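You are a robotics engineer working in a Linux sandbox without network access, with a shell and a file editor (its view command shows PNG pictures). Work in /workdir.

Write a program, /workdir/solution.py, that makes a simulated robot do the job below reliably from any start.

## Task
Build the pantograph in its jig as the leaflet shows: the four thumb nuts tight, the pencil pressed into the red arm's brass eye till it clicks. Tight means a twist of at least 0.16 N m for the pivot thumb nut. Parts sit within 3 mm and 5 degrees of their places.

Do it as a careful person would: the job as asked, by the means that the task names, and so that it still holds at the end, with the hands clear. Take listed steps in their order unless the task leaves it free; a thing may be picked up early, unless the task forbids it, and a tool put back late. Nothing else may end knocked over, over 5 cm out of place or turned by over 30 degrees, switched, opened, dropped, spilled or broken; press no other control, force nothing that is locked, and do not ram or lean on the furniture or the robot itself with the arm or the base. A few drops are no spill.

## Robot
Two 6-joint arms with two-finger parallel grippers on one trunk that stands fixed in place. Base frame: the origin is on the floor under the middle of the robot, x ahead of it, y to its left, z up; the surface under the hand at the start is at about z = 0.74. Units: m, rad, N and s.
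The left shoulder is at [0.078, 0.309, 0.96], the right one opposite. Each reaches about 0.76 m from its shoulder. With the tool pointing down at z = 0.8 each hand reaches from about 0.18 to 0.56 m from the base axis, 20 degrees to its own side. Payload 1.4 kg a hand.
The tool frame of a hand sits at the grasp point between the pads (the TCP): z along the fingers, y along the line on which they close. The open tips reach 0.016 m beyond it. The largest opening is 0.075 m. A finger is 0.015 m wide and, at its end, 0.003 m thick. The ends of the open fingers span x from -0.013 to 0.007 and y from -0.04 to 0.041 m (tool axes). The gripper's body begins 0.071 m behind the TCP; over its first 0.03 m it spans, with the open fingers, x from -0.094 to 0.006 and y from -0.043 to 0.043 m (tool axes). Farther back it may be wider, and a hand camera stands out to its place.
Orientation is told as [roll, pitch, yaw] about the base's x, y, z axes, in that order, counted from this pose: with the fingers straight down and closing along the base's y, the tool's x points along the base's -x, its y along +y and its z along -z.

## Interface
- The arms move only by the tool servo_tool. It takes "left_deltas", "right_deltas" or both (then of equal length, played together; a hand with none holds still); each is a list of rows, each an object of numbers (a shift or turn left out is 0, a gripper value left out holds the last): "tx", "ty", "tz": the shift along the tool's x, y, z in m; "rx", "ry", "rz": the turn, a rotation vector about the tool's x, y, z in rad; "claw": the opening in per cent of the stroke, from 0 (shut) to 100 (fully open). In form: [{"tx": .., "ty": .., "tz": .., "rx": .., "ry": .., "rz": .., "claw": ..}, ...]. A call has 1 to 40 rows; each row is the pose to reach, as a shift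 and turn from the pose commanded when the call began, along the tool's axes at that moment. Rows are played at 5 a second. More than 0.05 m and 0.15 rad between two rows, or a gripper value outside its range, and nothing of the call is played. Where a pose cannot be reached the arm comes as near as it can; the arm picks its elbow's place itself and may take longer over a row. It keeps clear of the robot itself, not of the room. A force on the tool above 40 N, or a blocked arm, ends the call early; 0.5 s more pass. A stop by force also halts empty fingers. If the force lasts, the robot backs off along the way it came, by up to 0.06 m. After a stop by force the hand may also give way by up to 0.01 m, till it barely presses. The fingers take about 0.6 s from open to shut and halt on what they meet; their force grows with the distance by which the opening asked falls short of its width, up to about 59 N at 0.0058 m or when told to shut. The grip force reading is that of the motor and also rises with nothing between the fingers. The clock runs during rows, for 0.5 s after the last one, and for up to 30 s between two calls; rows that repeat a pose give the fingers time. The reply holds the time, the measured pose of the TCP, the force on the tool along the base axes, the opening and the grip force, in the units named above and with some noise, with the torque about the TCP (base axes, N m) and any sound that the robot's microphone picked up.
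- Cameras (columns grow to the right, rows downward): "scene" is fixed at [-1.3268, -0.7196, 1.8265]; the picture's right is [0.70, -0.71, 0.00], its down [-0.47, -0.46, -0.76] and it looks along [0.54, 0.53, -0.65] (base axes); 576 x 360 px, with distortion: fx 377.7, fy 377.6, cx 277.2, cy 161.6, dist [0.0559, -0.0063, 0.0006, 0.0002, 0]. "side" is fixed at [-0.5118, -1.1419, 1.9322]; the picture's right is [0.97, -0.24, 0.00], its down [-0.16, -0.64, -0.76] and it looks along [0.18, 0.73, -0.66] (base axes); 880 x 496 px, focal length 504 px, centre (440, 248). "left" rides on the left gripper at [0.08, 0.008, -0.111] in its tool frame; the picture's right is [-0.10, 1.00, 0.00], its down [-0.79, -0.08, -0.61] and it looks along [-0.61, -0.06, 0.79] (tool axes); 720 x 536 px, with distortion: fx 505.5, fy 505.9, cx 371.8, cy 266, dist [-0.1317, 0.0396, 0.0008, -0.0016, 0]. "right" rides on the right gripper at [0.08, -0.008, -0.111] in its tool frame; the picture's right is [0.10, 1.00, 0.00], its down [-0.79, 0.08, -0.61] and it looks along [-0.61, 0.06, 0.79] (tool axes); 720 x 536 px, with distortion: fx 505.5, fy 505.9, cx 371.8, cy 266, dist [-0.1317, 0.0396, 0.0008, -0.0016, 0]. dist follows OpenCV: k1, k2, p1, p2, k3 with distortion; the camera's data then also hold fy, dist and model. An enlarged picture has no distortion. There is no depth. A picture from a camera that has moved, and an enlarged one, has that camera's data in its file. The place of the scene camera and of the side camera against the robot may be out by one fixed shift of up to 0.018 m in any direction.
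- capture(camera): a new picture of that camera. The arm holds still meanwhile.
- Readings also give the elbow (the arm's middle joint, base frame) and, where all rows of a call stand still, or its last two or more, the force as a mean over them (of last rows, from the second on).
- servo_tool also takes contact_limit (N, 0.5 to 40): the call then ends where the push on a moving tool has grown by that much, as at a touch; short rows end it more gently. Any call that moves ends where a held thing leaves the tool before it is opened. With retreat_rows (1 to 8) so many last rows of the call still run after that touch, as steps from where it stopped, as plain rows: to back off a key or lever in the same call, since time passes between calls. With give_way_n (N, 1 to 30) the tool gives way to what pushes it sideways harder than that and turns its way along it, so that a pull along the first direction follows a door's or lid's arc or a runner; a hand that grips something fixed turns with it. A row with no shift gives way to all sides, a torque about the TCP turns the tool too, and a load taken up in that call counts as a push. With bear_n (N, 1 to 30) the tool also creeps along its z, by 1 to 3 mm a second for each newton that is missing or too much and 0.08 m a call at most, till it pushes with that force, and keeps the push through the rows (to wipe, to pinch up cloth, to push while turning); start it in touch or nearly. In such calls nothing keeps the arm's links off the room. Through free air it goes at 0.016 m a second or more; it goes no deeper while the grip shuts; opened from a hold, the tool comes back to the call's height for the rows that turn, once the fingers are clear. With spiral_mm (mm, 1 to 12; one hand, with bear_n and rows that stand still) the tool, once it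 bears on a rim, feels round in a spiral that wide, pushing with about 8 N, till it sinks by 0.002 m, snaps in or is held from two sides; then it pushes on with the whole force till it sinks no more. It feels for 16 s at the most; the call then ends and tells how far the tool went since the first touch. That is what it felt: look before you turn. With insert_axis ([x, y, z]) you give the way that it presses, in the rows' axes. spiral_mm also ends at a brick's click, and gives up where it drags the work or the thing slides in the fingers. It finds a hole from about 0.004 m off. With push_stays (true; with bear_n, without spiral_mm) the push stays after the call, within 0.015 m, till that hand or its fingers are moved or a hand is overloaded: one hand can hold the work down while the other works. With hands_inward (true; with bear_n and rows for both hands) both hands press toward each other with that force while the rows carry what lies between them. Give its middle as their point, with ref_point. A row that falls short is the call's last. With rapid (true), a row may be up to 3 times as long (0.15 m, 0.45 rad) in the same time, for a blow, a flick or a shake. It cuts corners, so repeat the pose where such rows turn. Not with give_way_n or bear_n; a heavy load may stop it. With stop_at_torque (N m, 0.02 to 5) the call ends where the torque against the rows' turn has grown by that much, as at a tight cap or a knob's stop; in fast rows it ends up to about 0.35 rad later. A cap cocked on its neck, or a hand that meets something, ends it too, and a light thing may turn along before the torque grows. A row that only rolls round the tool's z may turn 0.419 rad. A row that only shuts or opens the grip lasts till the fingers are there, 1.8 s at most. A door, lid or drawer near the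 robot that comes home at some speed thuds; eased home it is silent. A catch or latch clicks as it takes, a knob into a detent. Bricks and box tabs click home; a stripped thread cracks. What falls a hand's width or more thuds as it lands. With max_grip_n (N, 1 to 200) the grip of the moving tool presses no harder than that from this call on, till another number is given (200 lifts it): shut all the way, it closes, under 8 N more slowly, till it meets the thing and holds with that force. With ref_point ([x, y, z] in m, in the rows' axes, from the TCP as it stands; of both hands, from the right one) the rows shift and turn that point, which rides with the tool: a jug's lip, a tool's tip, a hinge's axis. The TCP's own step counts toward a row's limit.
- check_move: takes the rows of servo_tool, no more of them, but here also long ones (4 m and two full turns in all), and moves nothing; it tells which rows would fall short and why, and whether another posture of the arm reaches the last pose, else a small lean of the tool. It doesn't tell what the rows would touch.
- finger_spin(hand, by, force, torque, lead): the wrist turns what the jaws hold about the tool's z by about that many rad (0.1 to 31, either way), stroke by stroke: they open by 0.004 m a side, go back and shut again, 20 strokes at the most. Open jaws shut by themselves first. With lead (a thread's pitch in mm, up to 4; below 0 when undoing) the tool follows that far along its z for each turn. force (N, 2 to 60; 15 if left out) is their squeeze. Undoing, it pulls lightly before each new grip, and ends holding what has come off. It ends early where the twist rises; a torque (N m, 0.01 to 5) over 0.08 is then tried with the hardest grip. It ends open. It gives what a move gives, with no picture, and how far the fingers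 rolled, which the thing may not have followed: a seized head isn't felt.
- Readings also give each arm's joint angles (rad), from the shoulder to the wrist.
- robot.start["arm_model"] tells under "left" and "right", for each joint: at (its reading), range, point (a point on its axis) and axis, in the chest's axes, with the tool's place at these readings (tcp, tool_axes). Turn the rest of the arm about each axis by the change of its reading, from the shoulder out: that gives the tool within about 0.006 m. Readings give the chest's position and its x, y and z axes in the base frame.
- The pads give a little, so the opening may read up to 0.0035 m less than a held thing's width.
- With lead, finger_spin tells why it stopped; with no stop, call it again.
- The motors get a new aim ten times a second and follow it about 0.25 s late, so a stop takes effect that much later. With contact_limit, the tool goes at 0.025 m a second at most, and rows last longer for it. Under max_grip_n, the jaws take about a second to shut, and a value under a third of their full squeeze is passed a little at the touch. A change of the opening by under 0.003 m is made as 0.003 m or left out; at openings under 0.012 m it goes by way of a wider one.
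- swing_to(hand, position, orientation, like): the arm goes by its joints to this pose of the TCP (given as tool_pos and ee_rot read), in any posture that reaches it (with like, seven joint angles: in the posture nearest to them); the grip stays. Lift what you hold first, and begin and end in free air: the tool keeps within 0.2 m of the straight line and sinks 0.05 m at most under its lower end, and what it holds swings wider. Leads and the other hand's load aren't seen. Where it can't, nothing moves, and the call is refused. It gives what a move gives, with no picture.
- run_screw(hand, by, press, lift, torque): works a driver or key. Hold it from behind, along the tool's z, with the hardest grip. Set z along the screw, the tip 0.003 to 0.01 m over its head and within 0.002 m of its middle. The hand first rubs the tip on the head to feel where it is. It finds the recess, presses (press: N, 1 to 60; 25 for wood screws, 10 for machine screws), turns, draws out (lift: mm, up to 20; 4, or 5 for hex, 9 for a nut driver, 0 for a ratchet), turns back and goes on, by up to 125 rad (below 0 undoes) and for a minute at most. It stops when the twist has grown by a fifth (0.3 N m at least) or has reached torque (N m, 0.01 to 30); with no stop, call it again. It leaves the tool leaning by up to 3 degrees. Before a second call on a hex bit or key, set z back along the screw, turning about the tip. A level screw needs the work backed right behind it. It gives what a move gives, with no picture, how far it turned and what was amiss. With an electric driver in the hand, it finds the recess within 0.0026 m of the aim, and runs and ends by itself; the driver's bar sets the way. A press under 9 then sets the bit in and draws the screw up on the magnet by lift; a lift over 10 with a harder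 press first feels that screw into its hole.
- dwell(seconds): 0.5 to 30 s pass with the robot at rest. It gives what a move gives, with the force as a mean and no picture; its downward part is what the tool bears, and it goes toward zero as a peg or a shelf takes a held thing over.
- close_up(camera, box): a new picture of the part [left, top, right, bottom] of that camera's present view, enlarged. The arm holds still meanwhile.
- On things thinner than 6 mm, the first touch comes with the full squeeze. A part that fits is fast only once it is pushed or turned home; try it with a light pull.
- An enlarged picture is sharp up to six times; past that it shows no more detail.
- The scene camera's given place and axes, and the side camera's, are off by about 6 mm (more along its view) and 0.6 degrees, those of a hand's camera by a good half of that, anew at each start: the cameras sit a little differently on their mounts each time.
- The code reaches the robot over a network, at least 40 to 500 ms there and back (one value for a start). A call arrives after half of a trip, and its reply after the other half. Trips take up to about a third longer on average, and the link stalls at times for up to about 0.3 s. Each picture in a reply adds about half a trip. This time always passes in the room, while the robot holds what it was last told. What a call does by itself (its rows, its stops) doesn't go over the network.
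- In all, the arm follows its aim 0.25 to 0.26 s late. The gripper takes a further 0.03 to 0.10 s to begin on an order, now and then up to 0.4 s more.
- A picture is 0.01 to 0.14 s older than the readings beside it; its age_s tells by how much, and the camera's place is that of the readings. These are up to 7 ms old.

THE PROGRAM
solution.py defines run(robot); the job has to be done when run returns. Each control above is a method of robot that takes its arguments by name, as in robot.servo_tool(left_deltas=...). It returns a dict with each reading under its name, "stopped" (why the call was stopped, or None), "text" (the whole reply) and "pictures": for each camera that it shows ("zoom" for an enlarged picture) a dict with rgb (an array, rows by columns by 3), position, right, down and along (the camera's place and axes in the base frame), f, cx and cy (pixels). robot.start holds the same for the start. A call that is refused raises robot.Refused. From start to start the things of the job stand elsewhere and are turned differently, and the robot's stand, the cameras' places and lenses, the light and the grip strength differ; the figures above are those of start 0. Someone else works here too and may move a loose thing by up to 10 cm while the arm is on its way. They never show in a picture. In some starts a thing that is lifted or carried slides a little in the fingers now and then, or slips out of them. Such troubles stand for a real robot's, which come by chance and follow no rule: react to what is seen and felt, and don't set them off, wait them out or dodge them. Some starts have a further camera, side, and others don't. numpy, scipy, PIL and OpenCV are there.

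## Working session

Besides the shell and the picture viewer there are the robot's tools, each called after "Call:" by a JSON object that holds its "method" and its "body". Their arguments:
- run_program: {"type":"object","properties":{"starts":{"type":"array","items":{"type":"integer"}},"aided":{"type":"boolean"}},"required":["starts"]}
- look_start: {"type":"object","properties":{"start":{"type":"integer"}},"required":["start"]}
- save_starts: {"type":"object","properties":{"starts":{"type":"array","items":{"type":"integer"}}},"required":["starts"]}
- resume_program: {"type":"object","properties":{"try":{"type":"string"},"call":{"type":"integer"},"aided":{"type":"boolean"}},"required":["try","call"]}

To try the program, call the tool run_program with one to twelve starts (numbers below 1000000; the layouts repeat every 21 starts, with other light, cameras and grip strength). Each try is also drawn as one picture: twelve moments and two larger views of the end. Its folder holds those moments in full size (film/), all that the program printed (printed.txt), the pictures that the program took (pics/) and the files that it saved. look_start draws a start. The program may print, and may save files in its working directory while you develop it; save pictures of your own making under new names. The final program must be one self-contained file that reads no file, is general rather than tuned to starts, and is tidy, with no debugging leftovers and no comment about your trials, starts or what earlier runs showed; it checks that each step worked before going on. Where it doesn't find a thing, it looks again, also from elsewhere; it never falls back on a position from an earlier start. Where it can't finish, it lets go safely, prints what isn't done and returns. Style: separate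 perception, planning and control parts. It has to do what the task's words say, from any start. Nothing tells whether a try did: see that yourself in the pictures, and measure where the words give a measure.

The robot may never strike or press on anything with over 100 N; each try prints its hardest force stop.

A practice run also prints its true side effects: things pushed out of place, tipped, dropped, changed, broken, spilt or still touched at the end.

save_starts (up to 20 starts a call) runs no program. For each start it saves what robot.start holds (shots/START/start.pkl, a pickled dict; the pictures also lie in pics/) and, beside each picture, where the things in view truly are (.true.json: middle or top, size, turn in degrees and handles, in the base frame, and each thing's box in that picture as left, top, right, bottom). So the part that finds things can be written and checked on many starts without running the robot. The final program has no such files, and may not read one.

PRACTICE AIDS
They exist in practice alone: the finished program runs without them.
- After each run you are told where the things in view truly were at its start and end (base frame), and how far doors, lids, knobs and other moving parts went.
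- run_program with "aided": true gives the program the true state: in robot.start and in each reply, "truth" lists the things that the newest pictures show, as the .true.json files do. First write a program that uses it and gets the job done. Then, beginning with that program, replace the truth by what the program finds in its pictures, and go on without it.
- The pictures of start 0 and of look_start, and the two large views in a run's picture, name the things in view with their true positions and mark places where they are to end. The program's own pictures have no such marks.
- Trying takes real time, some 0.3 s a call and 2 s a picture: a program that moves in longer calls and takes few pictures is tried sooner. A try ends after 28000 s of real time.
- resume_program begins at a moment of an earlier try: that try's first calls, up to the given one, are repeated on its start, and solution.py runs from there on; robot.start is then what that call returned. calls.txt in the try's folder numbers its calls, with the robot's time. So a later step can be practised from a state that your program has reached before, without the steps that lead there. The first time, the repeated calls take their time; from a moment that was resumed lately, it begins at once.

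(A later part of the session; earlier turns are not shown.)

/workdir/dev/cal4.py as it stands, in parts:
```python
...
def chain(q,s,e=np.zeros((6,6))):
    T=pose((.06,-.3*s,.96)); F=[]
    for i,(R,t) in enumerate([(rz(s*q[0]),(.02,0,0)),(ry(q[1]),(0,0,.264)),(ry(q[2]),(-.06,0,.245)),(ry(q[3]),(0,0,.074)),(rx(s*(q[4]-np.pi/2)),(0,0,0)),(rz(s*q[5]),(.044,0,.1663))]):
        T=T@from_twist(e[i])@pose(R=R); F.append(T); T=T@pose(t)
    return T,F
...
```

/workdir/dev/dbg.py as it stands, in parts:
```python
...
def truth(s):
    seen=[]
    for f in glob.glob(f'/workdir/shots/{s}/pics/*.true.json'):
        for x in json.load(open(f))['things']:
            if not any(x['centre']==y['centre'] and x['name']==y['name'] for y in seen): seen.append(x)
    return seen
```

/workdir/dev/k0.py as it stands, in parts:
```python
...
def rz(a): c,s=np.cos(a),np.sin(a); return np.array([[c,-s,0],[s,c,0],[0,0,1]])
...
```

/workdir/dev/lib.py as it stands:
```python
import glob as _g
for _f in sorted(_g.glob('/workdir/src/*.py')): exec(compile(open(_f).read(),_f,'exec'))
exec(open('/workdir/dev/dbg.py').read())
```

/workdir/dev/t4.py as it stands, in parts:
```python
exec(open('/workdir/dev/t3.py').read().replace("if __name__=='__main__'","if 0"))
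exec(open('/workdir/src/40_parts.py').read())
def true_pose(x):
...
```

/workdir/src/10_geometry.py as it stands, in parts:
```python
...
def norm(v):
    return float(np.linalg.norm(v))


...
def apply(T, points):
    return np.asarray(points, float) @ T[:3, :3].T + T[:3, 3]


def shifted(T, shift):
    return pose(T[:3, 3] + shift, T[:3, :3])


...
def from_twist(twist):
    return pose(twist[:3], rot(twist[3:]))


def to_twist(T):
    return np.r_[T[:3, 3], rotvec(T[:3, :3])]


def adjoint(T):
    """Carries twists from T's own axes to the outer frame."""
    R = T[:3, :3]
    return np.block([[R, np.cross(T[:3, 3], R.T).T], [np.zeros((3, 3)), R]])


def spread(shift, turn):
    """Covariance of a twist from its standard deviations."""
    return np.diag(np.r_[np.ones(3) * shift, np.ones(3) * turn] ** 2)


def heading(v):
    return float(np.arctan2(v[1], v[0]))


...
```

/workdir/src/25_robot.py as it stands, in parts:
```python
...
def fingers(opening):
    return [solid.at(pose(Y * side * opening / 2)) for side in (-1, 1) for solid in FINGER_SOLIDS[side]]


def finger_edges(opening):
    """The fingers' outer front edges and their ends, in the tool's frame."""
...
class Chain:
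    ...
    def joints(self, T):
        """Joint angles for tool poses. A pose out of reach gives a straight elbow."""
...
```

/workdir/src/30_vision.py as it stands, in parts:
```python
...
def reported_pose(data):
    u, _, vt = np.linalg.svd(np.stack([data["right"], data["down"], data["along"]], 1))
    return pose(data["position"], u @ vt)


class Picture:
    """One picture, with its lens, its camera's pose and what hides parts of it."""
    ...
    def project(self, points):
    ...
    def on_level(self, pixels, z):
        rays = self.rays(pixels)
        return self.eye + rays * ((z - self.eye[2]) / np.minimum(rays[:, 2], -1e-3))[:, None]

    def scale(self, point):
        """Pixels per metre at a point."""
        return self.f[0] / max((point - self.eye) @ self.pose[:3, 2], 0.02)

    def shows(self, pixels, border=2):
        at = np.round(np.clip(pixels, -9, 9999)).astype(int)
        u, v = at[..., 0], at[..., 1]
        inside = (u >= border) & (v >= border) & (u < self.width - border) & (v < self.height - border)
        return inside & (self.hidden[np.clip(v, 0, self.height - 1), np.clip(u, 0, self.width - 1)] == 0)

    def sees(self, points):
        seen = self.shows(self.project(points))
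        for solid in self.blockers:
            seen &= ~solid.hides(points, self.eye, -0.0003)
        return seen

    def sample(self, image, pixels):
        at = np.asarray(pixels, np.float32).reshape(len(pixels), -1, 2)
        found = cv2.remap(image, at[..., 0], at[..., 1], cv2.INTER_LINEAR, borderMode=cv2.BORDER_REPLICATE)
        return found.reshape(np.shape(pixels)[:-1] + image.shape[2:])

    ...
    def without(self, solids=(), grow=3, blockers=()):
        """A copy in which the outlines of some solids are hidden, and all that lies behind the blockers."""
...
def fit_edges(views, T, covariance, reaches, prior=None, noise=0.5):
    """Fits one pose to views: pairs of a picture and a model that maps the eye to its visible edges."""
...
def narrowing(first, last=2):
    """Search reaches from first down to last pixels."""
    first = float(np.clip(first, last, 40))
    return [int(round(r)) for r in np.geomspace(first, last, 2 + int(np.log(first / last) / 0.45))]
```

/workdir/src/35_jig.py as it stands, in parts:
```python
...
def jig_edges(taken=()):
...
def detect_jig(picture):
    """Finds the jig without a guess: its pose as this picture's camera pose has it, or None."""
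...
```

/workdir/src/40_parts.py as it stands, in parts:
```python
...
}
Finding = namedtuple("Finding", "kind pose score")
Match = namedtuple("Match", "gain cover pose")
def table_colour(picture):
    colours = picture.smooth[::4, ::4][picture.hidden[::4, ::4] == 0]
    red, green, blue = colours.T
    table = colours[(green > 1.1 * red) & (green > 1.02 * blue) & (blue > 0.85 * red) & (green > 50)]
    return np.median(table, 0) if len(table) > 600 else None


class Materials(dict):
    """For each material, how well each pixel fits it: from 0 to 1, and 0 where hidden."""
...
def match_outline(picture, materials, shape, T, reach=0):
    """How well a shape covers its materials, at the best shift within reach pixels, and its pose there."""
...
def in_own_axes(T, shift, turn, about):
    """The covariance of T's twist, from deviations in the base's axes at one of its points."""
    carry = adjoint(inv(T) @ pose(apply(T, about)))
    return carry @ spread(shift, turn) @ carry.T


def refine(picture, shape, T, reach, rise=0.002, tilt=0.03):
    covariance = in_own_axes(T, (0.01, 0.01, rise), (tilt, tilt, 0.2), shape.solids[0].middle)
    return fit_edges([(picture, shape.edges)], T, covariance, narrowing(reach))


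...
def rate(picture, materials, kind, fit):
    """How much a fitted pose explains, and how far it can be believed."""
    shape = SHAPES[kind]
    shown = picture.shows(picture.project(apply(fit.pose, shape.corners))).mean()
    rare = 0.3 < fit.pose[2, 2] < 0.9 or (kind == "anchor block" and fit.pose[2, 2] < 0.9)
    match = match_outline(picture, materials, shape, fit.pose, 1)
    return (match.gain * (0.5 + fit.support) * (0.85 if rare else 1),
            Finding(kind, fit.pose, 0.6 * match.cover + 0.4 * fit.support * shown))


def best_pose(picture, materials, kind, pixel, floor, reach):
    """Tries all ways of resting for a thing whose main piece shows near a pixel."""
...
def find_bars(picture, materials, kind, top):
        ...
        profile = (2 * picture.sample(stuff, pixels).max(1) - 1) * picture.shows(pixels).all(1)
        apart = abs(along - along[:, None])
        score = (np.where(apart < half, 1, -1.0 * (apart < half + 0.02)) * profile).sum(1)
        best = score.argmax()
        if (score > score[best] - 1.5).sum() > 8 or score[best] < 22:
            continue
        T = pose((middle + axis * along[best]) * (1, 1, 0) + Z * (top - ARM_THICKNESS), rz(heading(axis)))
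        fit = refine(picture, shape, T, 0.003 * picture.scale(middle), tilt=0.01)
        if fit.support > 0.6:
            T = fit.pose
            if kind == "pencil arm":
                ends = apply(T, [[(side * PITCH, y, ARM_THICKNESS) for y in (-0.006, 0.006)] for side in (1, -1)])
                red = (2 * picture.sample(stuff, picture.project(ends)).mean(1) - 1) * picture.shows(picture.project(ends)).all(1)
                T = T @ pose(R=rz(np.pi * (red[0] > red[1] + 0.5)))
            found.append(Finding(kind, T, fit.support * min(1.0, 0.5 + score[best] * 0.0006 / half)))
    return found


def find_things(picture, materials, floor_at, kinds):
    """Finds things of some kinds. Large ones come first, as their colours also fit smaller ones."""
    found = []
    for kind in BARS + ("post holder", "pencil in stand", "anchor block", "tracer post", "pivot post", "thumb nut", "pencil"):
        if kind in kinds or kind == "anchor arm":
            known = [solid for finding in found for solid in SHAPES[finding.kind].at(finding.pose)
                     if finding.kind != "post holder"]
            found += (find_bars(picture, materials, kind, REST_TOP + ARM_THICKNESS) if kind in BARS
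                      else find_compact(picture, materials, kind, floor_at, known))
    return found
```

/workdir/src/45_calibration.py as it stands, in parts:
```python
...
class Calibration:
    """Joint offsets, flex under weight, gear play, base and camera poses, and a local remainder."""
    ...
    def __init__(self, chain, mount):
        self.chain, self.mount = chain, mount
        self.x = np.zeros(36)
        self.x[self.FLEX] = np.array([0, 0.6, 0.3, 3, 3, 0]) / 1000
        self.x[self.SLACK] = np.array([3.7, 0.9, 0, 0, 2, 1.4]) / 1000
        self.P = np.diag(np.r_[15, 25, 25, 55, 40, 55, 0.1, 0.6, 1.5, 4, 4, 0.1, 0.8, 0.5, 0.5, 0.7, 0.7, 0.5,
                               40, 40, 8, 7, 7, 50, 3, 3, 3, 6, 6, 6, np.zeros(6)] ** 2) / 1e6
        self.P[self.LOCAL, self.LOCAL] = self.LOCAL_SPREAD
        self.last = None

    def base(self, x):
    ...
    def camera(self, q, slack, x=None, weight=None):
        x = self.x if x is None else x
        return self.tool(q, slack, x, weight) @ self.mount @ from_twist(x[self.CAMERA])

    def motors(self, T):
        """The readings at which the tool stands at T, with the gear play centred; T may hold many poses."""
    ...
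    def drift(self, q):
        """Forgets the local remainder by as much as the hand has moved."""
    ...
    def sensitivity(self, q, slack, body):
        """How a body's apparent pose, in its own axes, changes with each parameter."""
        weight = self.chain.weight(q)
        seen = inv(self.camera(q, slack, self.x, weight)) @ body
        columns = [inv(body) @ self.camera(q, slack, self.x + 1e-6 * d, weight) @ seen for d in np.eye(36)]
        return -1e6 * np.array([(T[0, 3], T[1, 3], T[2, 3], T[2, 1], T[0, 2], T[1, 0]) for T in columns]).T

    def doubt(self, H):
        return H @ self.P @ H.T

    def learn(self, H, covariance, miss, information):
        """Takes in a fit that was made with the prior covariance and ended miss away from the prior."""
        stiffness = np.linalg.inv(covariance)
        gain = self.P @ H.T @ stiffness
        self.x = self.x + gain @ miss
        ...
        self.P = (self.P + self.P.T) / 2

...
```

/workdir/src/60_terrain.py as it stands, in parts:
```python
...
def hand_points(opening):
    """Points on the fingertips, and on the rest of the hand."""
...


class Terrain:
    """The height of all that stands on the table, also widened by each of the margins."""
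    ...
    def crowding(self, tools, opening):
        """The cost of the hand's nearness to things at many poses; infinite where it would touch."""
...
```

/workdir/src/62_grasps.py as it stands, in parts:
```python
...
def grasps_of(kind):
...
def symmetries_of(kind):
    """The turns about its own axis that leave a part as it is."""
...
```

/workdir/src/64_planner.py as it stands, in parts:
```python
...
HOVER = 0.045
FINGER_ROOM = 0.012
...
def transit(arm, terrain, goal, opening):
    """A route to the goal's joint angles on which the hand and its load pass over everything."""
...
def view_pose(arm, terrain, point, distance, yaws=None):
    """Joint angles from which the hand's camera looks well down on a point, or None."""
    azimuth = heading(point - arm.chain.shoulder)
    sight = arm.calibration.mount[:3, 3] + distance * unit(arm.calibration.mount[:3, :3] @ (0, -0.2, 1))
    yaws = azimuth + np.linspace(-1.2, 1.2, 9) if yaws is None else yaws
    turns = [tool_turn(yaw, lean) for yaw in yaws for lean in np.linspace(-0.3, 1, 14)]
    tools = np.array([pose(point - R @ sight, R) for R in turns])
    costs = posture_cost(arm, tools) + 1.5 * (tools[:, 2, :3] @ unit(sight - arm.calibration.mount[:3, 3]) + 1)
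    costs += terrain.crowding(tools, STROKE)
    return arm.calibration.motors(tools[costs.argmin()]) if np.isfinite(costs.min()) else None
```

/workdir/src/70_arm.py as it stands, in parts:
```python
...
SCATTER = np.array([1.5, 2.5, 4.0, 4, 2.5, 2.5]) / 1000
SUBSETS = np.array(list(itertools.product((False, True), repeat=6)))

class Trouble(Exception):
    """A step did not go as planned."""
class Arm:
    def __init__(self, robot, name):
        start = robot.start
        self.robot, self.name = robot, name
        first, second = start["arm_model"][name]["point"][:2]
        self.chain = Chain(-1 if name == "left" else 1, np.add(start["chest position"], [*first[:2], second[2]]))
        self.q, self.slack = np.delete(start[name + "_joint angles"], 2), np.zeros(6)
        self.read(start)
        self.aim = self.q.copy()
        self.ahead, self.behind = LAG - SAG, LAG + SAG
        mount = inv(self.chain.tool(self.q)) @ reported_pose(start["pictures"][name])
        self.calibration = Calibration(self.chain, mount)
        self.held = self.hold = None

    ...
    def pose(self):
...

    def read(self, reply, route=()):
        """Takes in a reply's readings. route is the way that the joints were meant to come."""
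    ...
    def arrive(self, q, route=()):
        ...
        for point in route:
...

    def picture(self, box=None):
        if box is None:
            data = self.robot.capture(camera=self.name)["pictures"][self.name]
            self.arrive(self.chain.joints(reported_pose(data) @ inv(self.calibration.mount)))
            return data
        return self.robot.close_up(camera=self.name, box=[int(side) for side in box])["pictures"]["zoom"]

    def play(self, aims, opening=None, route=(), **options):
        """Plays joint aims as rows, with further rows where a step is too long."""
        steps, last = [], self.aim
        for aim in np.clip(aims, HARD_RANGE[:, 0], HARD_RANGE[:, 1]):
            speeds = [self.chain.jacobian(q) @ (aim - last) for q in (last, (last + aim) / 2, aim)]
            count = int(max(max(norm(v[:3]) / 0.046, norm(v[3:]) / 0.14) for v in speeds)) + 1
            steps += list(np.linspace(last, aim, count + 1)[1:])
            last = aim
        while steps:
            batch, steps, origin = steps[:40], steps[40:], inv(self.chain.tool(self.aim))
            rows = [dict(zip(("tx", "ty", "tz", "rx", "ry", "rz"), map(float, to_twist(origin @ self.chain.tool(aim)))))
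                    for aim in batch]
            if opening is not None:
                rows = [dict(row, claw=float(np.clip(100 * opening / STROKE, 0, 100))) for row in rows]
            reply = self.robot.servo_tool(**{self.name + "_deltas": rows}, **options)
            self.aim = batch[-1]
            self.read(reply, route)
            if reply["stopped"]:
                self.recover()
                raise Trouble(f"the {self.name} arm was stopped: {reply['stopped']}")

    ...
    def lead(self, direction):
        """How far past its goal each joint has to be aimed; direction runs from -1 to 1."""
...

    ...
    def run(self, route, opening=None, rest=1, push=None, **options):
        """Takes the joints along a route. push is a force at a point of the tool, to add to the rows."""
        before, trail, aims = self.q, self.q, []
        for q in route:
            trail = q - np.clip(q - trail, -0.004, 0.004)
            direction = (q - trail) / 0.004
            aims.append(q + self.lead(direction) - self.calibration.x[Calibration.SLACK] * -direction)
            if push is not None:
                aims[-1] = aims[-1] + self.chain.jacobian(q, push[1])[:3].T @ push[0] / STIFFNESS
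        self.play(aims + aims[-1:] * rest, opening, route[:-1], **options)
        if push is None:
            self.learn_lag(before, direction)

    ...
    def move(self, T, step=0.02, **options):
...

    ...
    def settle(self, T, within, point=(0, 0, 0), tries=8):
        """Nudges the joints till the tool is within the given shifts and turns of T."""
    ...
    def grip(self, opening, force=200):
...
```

```bash
cd /workdir; cat > src/50_scene.py <<'E'

# ----------------------------------------------------------------------------
# Perception: the scene as it is known, kept up to date from the hand cameras
# ----------------------------------------------------------------------------

class Thing:
    def __init__(self, kind, T, score=1.0):
        self.kind, self.pose, self.score = kind, T, score
        self.seat = None

    @property
    def shape(self):
        return SHAPES[self.kind]

    @property
    def solids(self):
        return self.shape.at(self.pose)

    @property
    def middle(self):
        return self.solids[0].middle

    def matches(self, finding):
        apart = apply(inv(self.pose), apply(finding.pose, self.shape.solids[0].middle)) - self.shape.solids[0].middle
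        return finding.kind == self.kind and norm(apart * ((0.1, 1, 1) if self.kind in BARS else 1)) < 0.016


def pixel_doubt(picture, T, covariance, points):
    """How far, in pixels, the visible points of a body may lie from where they are expected."""
    at = picture.project(apply(T, points))
    J = np.stack([picture.project(apply(T @ from_twist(d * 1e-5), points)) - at for d in np.eye(6)], -1) / 1e-5
    variance = np.einsum("nak,kl,nal->n", J, covariance, J)[picture.shows(at)]
    return float(np.sqrt(np.percentile(variance, 80))) if len(variance) else 0.0


class Scene:
    GRID = np.stack(np.meshgrid(np.arange(-0.348, 0.65, 0.004), np.arange(-0.748, 0.95, 0.004), -JIG_THICKNESS,
                                indexing="ij"), -1)[:, :, 0]

    def __init__(self):
        self.jig = None
        self.things = []
        self.table_colours = {}
        self.seen_table, self.seen_white = np.zeros((2, *self.GRID.shape[:2]), bool)

    def loose(self, *kinds):
        return sorted((thing for thing in self.things if thing.kind in kinds and thing.seat is None),
                      key=lambda thing: -thing.score)

    def seated(self, seat):
        return next((thing for thing in self.things if thing.seat == seat), None)

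    def on_board(self, point):
        place = apply(inv(self.jig), point)[:2]
        return bool((BOARD[0, :2] < place).all() and (place < BOARD[2, :2]).all())

    def fixtures(self):
        """The jig, its prop, and the rails under the arms that lie on their rest."""
        solids = SHAPES["board"].at(self.jig @ pose(BOARD.mean(0))) + SHAPES["prop"].at(self.jig @ PROP)
        for thing in self.loose(*BARS):
            if not self.on_board(thing.middle):
                solids += [SHAPES["rail"].solids[0].at(thing.pose @ pose(X * x)) for x in (-0.045, 0.045)]
        return solids

    def paper(self):
        """The cells of the table that the leaflet covers."""
        covered = self.seen_white & ~self.seen_table & (self.GRID[..., 0] > BOARD[2, 0] + 0.02)
        covered = cv2.morphologyEx(covered.astype(np.uint8), cv2.MORPH_CLOSE, np.ones((15, 15), np.uint8))
        return cv2.morphologyEx(covered * ~self.seen_table, cv2.MORPH_OPEN, np.ones((13, 13), np.uint8)) > 0

    def view(self, arm, data):
        """A picture from where the camera truly is, with the gripper masked."""
        arm.calibration.drift(arm.q)
        picture, tool = Picture(data, arm.calibration.camera(arm.q, arm.slack)), arm.pose
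        if arm.held:
            arm.held.pose = tool @ arm.hold
        return picture.without([solid.at(tool) for solid in fingers(arm.opening) + [RAIL]], picture.f[0] / 100)

    def materials(self, arm, picture):
        colour = table_colour(picture) if picture.dist.any() or arm.name not in self.table_colours else None
        if colour is not None:
            self.table_colours[arm.name] = colour
        return Materials(picture, self.table_colours.get(arm.name, USUAL_TABLE))

    def locate_hand(self, arm, picture):
        """Corrects the arm's calibration, and the picture's pose, by the jig's edges."""
        calibration, found = arm.calibration, None
        edges = jig_edges([thing.seat for thing in self.things])
        if self.jig is None:
            found = detect_jig(picture)
            if found is None:
                return False
            self.jig = pose([*found.pose[:2, 3], TABLE + JIG_THICKNESS], rz(heading(found.pose[:, 0])))
        H = calibration.sensitivity(arm.q, arm.slack, self.jig)
        covariance = calibration.doubt(H) + spread(0.0002, 0.0004)
        reach, guess = 2.5 * pixel_doubt(picture, self.jig, covariance, edges.point), self.jig
        if found or calibration.last_fix is None or reach > picture.f[0] / 12:
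            found = found or detect_jig(picture)
            if found is None:
                return False
            reach, guess = 4, found.pose
        hiding = [solid for thing in self.things for solid in thing.solids] + SHAPES["prop"].at(self.jig @ PROP)
        fit = fit_edges([(picture.without(hiding, picture.f[0] / 120), lambda eye: edges)], guess, covariance,
                        narrowing(max(reach, picture.f[0] / 80)), self.jig)
        if fit.support < 0.6 or fit.count < 25:
            return False
        calibration.learn(H, covariance, to_twist(inv(self.jig) @ fit.pose), fit.information)
        calibration.last_fix = fit
        picture.pose = self.jig @ inv(fit.pose) @ picture.pose
        return True

    def floor_at(self, picture, pixel):
        """The height and the material of what a small thing at a pixel would stand on."""
        point = picture.on_level(pixel, self.jig[2, 3] + 0.012)[0]
        place = apply(inv(self.jig), point)[:2]
        if self.on_board(point):
            return self.jig[2, 3], "wood"
        return TABLE, "table" if (WORK_AREA[0] < place).all() and (place < WORK_AREA[1]).all() else None

    def search(self, arm, picture, kinds):
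        """Adds the things of some kinds that a picture shows, and drops those that have gone."""
        materials = self.materials(arm, picture)
        built = [solid for thing in self.things if thing.seat or thing is arm.held for solid in thing.solids]
        found = find_things(picture, materials, lambda pixel: self.floor_at(picture, pixel), kinds,
                            built + SHAPES["prop"].at(self.jig @ PROP))
        for thing in self.loose(*kinds):
            if thing is not arm.held and not any(map(thing.matches, found)) and self.has_gone(thing, picture, materials):
                self.things.remove(thing)
        for finding in found:
            score = finding.score - 0.3 * norm(finding.pose[:3, 3] - picture.eye)
            known = next((thing for thing in self.things if thing.matches(finding)), None)
            if known is None:
                self.things.append(Thing(finding.kind, finding.pose, score))
            elif known.seat is None and known is not arm.held and score > known.score - 0.03:
                known.pose, known.score = finding.pose, score
        pixels = picture.project(apply(self.jig, self.GRID))
        shown = picture.shows(pixels)
        self.seen_table |= shown & (picture.sample(materials["table"], pixels) > 0.9)
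        self.seen_white |= shown & (picture.sample(materials["white"], pixels) > 0.6)

    def has_gone(self, thing, picture, materials):
        others = [solid for other in self.things if other is not thing for solid in other.solids]
        if picture.without(blockers=others).sees(apply(thing.pose, thing.shape.skin)).mean() < 0.8:
            return False
        reach = int(0.005 * picture.scale(thing.middle))
        return match_outline(picture, materials, thing.shape, thing.pose, reach).cover < 0.3

    def measure(self, arm, picture, thing, T, rise=0.003, tilt=0.04, reach=0.002):
        """Fits a thing near T, as this camera sees it."""
        others = [solid for other in self.things if other is not thing for solid in other.solids]
        return refine(picture.without(blockers=others), thing.shape, T, reach * picture.scale(T[:3, 3]), rise, tilt)


def tool_picture(arm, data):
    """A picture in the tool's frame."""
    calibration = arm.calibration
    return Picture(data, calibration.mount @ from_twist(calibration.x[Calibration.CAMERA])).without([RAIL])


def locate_fingers(arm, pictures):
    """Corrects the camera's mount by the fingers' edges in pairs of a picture and the opening."""
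    views = [(tool_picture(arm, data), lambda eye, edges=finger_edges(opening): edges) for data, opening in pictures]
    H = np.zeros((6, 36))
    H[:, Calibration.CAMERA] = -adjoint(views[0][0].pose)
    covariance = arm.calibration.doubt(H) + spread(0.0001, 0.0003)
    fit = fit_edges(views, np.eye(4), covariance, (24, 16, 12, 8, 5, 3, 2, 2), noise=0.8)
    if fit.support > 0.6:
        arm.calibration.learn(H, covariance, to_twist(fit.pose), fit.information)
    return fit.support > 0.6


def locate_held(arm, pictures, shift=0.0015, turn=0.05):
    """Fits the held thing's pose in the tool's frame. It can slide and swing between the pads, and a round one can roll."""
    shape, hold, grasp = arm.held.shape, arm.hold, arm.grasp
    views = [(tool_picture(arm, data).without(blockers=fingers(grasp.width + 0.0008)), shape.edges) for data in pictures]
    covariance = in_own_axes(hold, (shift, 0.0004, shift), (0.008, turn, 0.008), grasp.point)
    covariance[5, 5] += (0.12 * grasp.round) ** 2
    reach = (2 * shift + 0.02 * turn) * max(picture.scale(hold[:3, 3]) for picture, _ in views)
    return fit_edges(views, hold, covariance, narrowing(reach))
E
python - <<'E'
s=open('src/40_parts.py').read()
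s=s.replace("def find_things(picture, materials, floor_at, kinds):","def find_things(picture, materials, floor_at, kinds, ignored=()):")
s=s.replace('''            known = [solid for finding in found for solid in SHAPES[finding.kind].at(finding.pose)
                     if finding.kind != "post holder"]''','''            known = [solid for finding in found for solid in SHAPES[finding.kind].at(finding.pose)
                     if finding.kind != "post holder"] + list(ignored)''')
s=s.replace("0.6 * match.cover + 0.4 * fit.support * shown))","min(0.6 * match.cover + 0.4 * fit.support * shown, 0.25 + fit.support)))")
s=s.replace('Finding = namedtuple','USUAL_TABLE = np.array([115, 148, 125])\nFinding = namedtuple')
s=s.replace("        if fit.support > 0.6:\n            T = fit.pose","        if fit.support > 0.7:\n            T = fit.pose")
open('src/40_parts.py','w').write(s)
s=open('src/45_calibration.py').read()
s=s.replace("        self.last = None\n","        self.last = self.last_fix = None\n")
open('src/45_calibration.py','w').write(s)
s=open('src/70_arm.py').read()
a=s.index('    def picture('); b=s.index('    def play(')
s=s[:a]+'''    def picture(self, box=None):
        if box is None:
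            data = self.robot.capture(camera=self.name)["pictures"][self.name]
        else:
            data = self.robot.close_up(camera=self.name, box=[int(side) for side in box])["pictures"]["zoom"]
        self.arrive(self.chain.joints(reported_pose(data) @ inv(self.calibration.mount)))
        return data

'''+s[b:]
s=s.replace("self.held = self.hold = None","self.held = self.hold = self.grasp = None")
s=s.replace("q + self.lead(direction) - self.calibration.x[Calibration.SLACK] * -direction","q + self.lead(direction) + self.calibration.x[Calibration.SLACK] * direction")
open('src/70_arm.py','w').write(s)
E
cat > src/80_worker.py <<'E'

# ----------------------------------------------------------------------------
# Control: looking around, going about, and taking things
# ----------------------------------------------------------------------------

STOCK = {"pivot post": 3, "tracer post": 1, "anchor block": 1, "anchor arm": 1, "link arm": 2, "pencil arm": 1,
         "thumb nut": 4, "pencil in stand": 1, "post holder": 1}
LOOKOUTS = {"right": ((0.02, -0.34), (0.27, -0.36), (0.29, -0.1), (-0.03, -0.1)),
            "left": ((0.29, 0.03), (0.1, 0.34), (-0.03, 0.05))}
GRASP_WITHIN = np.array([0.0015, 0.0015, 0.0015, 0.03, 0.03, 0.03])


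def zoom_box(picture, points, least=130):
    """A part of a whole picture that shows the points."""
    at = picture.project(points)
    at = at[picture.shows(at, -40)] if picture.shows(at, -40).any() else at
    size = np.array([picture.width, picture.height])
    half = np.array([1, 0.75]) * np.clip(((at.max(0) - at.min(0)) * (0.5, 0.67)).max() + 30, least / 2, size[1] * 0.66)
    centre = np.clip((at.max(0) + at.min(0)) / 2, half, size - half)
    return np.r_[centre - half, centre + half]


class Worker:
    def __init__(self, robot):
        self.arms = [Arm(robot, "right"), Arm(robot, "left")]
        self.scene = Scene()

    def look(self, arm):
        picture = self.scene.view(arm, arm.picture())
        self.scene.locate_hand(arm, picture)
        return picture

    def look_closely(self, arm, picture, points):
        return self.scene.view(arm, arm.picture(zoom_box(picture, points)))

    def travel(self, arm, goal, opening=None):
        """Takes a hand to the goal's joint angles, with the other one out of the way."""
        for other in self.arms:
            if other is not arm and not other.parked:
                self.park(other)
        arm.parked = False
        self.fly(arm, goal, opening)

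    def fly(self, arm, goal, opening=None):
        route = [goal] if self.scene.jig is None or arm.calibration.last_fix is None else transit(
            arm, Terrain(self.scene, arm.held), goal, max(arm.opening, opening or 0))
        arm.run(route, opening)

    def park(self, arm):
        self.fly(arm, arm.home)
        arm.parked = True

    def go_and_look(self, arm, point, distance=0.33, yaws=None, opening=0):
        terrain = Terrain(self.scene, arm.held) if arm.calibration.last_fix else None
        for farther in (0, 0.06, 0.12, 0.2):
            goal = view_pose(arm, terrain, point, distance + farther, yaws)
            if goal is not None:
                self.travel(arm, goal, None if arm.held else opening)
                return self.look(arm)
        return None

    def calibrate(self, arm):
        """Finds the jig with an arm's camera, and the fingers in front of it."""
        side = -arm.chain.side
        spots = [(0.48, y * side, TABLE) for y in (0.08, 0.25, -0.06)] + [(0.36, 0.1 * side, TABLE), (0.6, 0.1 * side, TABLE)]
        if self.scene.jig is not None:
            spots.insert(0, apply(self.scene.jig, (RISE, 0.05 * side, 0)))
        for spot in spots:
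            self.go_and_look(arm, np.array(spot), 0.38, opening=STROKE)
            if arm.calibration.last_fix:
                break
        else:
            raise Trouble(f"the {arm.name} camera does not find the jig")
        for turn in (0.5, -0.4, 0):
            pictures = []
            for opening, swing in ((STROKE, turn), (0, -turn)):
                spot = apply(self.scene.jig, (0.05, 0.09 * side, 0))
                self.go_and_look(arm, spot, 0.27, [heading(spot - arm.chain.shoulder) + swing], opening)
                pictures.append((arm.last_picture, arm.opening))
            if locate_fingers(arm, pictures):
                return
        raise Trouble(f"the {arm.name} camera does not find the fingers")

    def survey(self, arm, kinds, turn=0.0, enough=lambda: False):
        for x, y in LOOKOUTS[arm.name]:
            point = apply(self.scene.jig, (x, y, -JIG_THICKNESS))
            azimuth = heading(point - arm.chain.shoulder)
            picture = self.go_and_look(arm, point, yaws=azimuth + turn + np.linspace(-0.3, 0.3, 3))
            if picture is not None:
                self.scene.search(arm, picture, kinds)
            if enough():
                break

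    def prepare(self):
        for arm in self.arms:
            raised = shifted(arm.pose, Z * (1.04 - arm.pose[2, 3]))
            arm.run([np.clip(arm.calibration.motors(raised), *JOINT_RANGE.T), arm.home])
            arm.parked = True
        for arm in self.arms:
            self.calibrate(arm)
            self.survey(arm, STOCK)

    def examine(self, arm, thing):
        """Measures a loose thing from close by; None if it is no longer there."""
        picture = self.look(arm)
        materials = self.scene.materials(arm, picture)
        if thing.kind in BARS:
            reach = int(0.005 * picture.scale(thing.middle))
            match = match_outline(picture, materials, thing.shape, thing.pose, reach)
            fit = self.scene.measure(arm, picture, thing, thing.pose, 0.002, 0.01, 0.005)
        else:
            floor = self.scene.floor_at(picture, picture.project(thing.middle))[0]
            reach = int(0.008 * picture.scale(thing.middle))
            finding = best_pose(picture, materials, thing.kind, picture.project(thing.middle), floor, reach)
            if finding is None or finding.score < 0.5:
                return None
            close = self.look_closely(arm, picture, apply(finding.pose, thing.shape.corners))
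            fit = self.scene.measure(arm, close, thing, nearest_alike(thing.kind, finding.pose, thing.pose), 0.004, 0.06)
        return fit.pose if fit.support > 0.5 else None

    def pick(self, thing, move):
        arm, grasp = move.arm, move.grasp
        opening = grasp.width + FINGER_ROOM
        self.travel(arm, arm.calibration.motors(shifted(thing.pose @ grasp.tool, Z * HOVER)), opening + 0.016)
        seen = self.examine(arm, thing)
        if seen is None:
            raise Trouble(f"the {thing.kind} is not where it was")
        thing.pose = seen
        target, pad = seen @ grasp.tool, apply(inv(grasp.tool), grasp.point)
        arm.move(shifted(target, Z * 0.025), opening=opening)
        arm.settle(shifted(target, Z * 0.025), GRASP_WITHIN * (1.5, 1.5, 4, 1.5, 1.5, 1.5), pad)
        arm.move(target, 0.008)
        arm.settle(target, GRASP_WITHIN, pad)
        hold = inv(arm.pose) @ seen
        arm.grip(0)
        if abs(arm.opening - grasp.width) > 0.0045:
            arm.grip(opening)
            raise Trouble(f"the fingers closed to {arm.opening:.4f} m on the {thing.kind}")
        slip = to_twist(pose(-pad) @ hold @ grasp.tool @ pose(pad)) * (1, 0, 1, 0, 1, 0)
        arm.held, arm.grasp, arm.hold = thing, grasp, pose(pad) @ from_twist(slip) @ pose(-pad) @ inv(grasp.tool)
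        arm.move(shifted(target, Z * HOVER), 0.012)

    def check_hold(self, arm, picture):
        data = arm.picture(zoom_box(picture, apply(arm.pose @ arm.hold, arm.held.shape.corners)))
        fit = locate_held(arm, [data])
        if fit.support > 0.5:
            arm.hold = fit.pose
        return fit
E
python - <<'E'
s=open('src/70_arm.py').read()
s=s.replace("        self.held = self.hold = self.grasp = None","        self.held = self.hold = self.grasp = self.last_picture = None\n        self.home, self.parked = HOME, False")
s=s.replace("        return data\n","        self.last_picture = data\n        return data\n")
s=s.replace("SUBSETS =","HOME = np.array([-0.6, 0.0, 1.55, 1.35, np.pi / 2, 0])\nSUBSETS =")
open('src/70_arm.py','w').write(s)
s=open('src/62_grasps.py').read()
s+='''

def nearest_alike(kind, T, other):
    """Of the poses in which a part looks as at T, the nearest to another."""
    alike = T @ symmetries_of(kind)
    return alike[np.einsum("nab,ab->n", alike[:, :3, :3], other[:3, :3]).argmax()]
'''
open('src/62_grasps.py','w').write(s)
s=open('src/64_planner.py').read()
s=s.replace("    costs += terrain.crowding(tools, STROKE)\n","    costs += terrain.crowding(tools, STROKE) if terrain else np.where(tools[:, 2, 3] > TABLE + 0.16, 0, np.inf)\n")
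open('src/64_planner.py','w').write(s)
E
cat > dev/t8.py <<'E'
exec(open('/workdir/dev/lib.py').read())
class Fake: pass
JIG={0:(.342,-.02),1:(.342,.03),3:(.392,.08),4:(.442,-.02),5:(.342,-.02),6:(.442,.03),7:(.342,-.02),8:(.442,.13),9:(.342,-.02),10:(.392,.03)}
R=Fake(); R.start=pickle.load(open('/workdir/shots/0/start.pkl','rb'))
arms=[Arm(R,n) for n in('right','left')]
for a in arms: print(a.chain.tool(HOME)[:3,3]*100)
print([len(p) for p in hand_points(.02)], {k:len(grasps_of(k)) for k in ('pivot post','anchor block','link arm','thumb nut','pencil')})
for s in range(21):
    for x in truth(s):
        if x['name'] in('post holder',): print(s,x['centre'],end='; ')
print()
for s in range(25):
    for x in truth(s):
        if x['name'] in('side upright','brass thumb nut'): print(s,x['name'][0],x['centre'][:2],end='; '); break
E
python dev/t8.py
```

```text
[ 29.  -45.7 104.5]
[ 29.   45.7 104.5]
[314, 749] {'pivot post': 176, 'anchor block': 144, 'link arm': 192, 'thumb nut': 16, 'pencil': 80}
1 [0.515, -0.305, 0.749]; 7 [0.515, -0.355, 0.749]; 14 [0.565, -0.255, 0.749]; 18 [0.565, -0.255, 0.749]; 
0 b [0.355, 0.56]; 3 b [0.405, 0.66]; 4 b [0.455, 0.56]; 5 b [0.355, 0.56]; 6 b [0.455, 0.61]; 9 b [0.355, 0.56]; 10 b [0.405, 0.61]; 11 b [0.355, 0.51]; 12 b [0.405, 0.56]; 15 b [0.455, 0.71]; 19 b [0.405, 0.56]; 22 b [0.355, 0.61]; 
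```

```bash
cd /workdir; ls; ls src dev runs; wc -l src/*.py; cat dev/lib.py
```

```text
dev
dump.py
m1.png
m2.png
m3.png
mont.py
pics
rot.py
runs
shots
solution.py
src
start0
dev:
an1.py
an2.py
an3.py
base0.py
cal1.pkl
cal1.py
cal2.py
cal3.py
cal4.py
cal5.py
dbg.py
dims.py
f1.py
f2.py
f3.py
f4.py
geo.py
jig1.pkl
jigfit0.py
jigfit1.py
k0.py
k1.py
kin0.py
lay.py
lib.py
stiff.py
survey.pkl
t1.py
t2.py
t3.py
t4.py
t5.py
t6.py
t7.py
t8.py
v1.py

runs:
003_start13
004_start2
005_start2
006_start2
007_start2
008_start0
008_start1
008_start10
008_start3
008_start4
008_start5
008_start6
008_start7
008_start8
008_start9
009_start2
009_start3
009_start7
010_start2
010_start8

src:
10_geometry.py
15_shapes.py
20_things.py
25_robot.py
30_vision.py
35_jig.py
40_parts.py
45_calibration.py
50_scene.py
60_terrain.py
62_grasps.py
64_planner.py
70_arm.py
80_worker.py
  144 src/10_geometry.py
  150 src/15_shapes.py
   61 src/20_things.py
  100 src/25_robot.py
  157 src/30_vision.py
   72 src/35_jig.py
  215 src/40_parts.py
   80 src/45_calibration.py
  179 src/50_scene.py
   56 src/60_terrain.py
   63 src/62_grasps.py
  116 src/64_planner.py
  157 src/70_arm.py
  148 src/80_worker.py
 1698 total
import glob as _g
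for _f in sorted(_g.glob('/workdir/src/*.py')): exec(compile(open(_f).read(),_f,'exec'))
exec(open('/workdir/dev/dbg.py').read())
```

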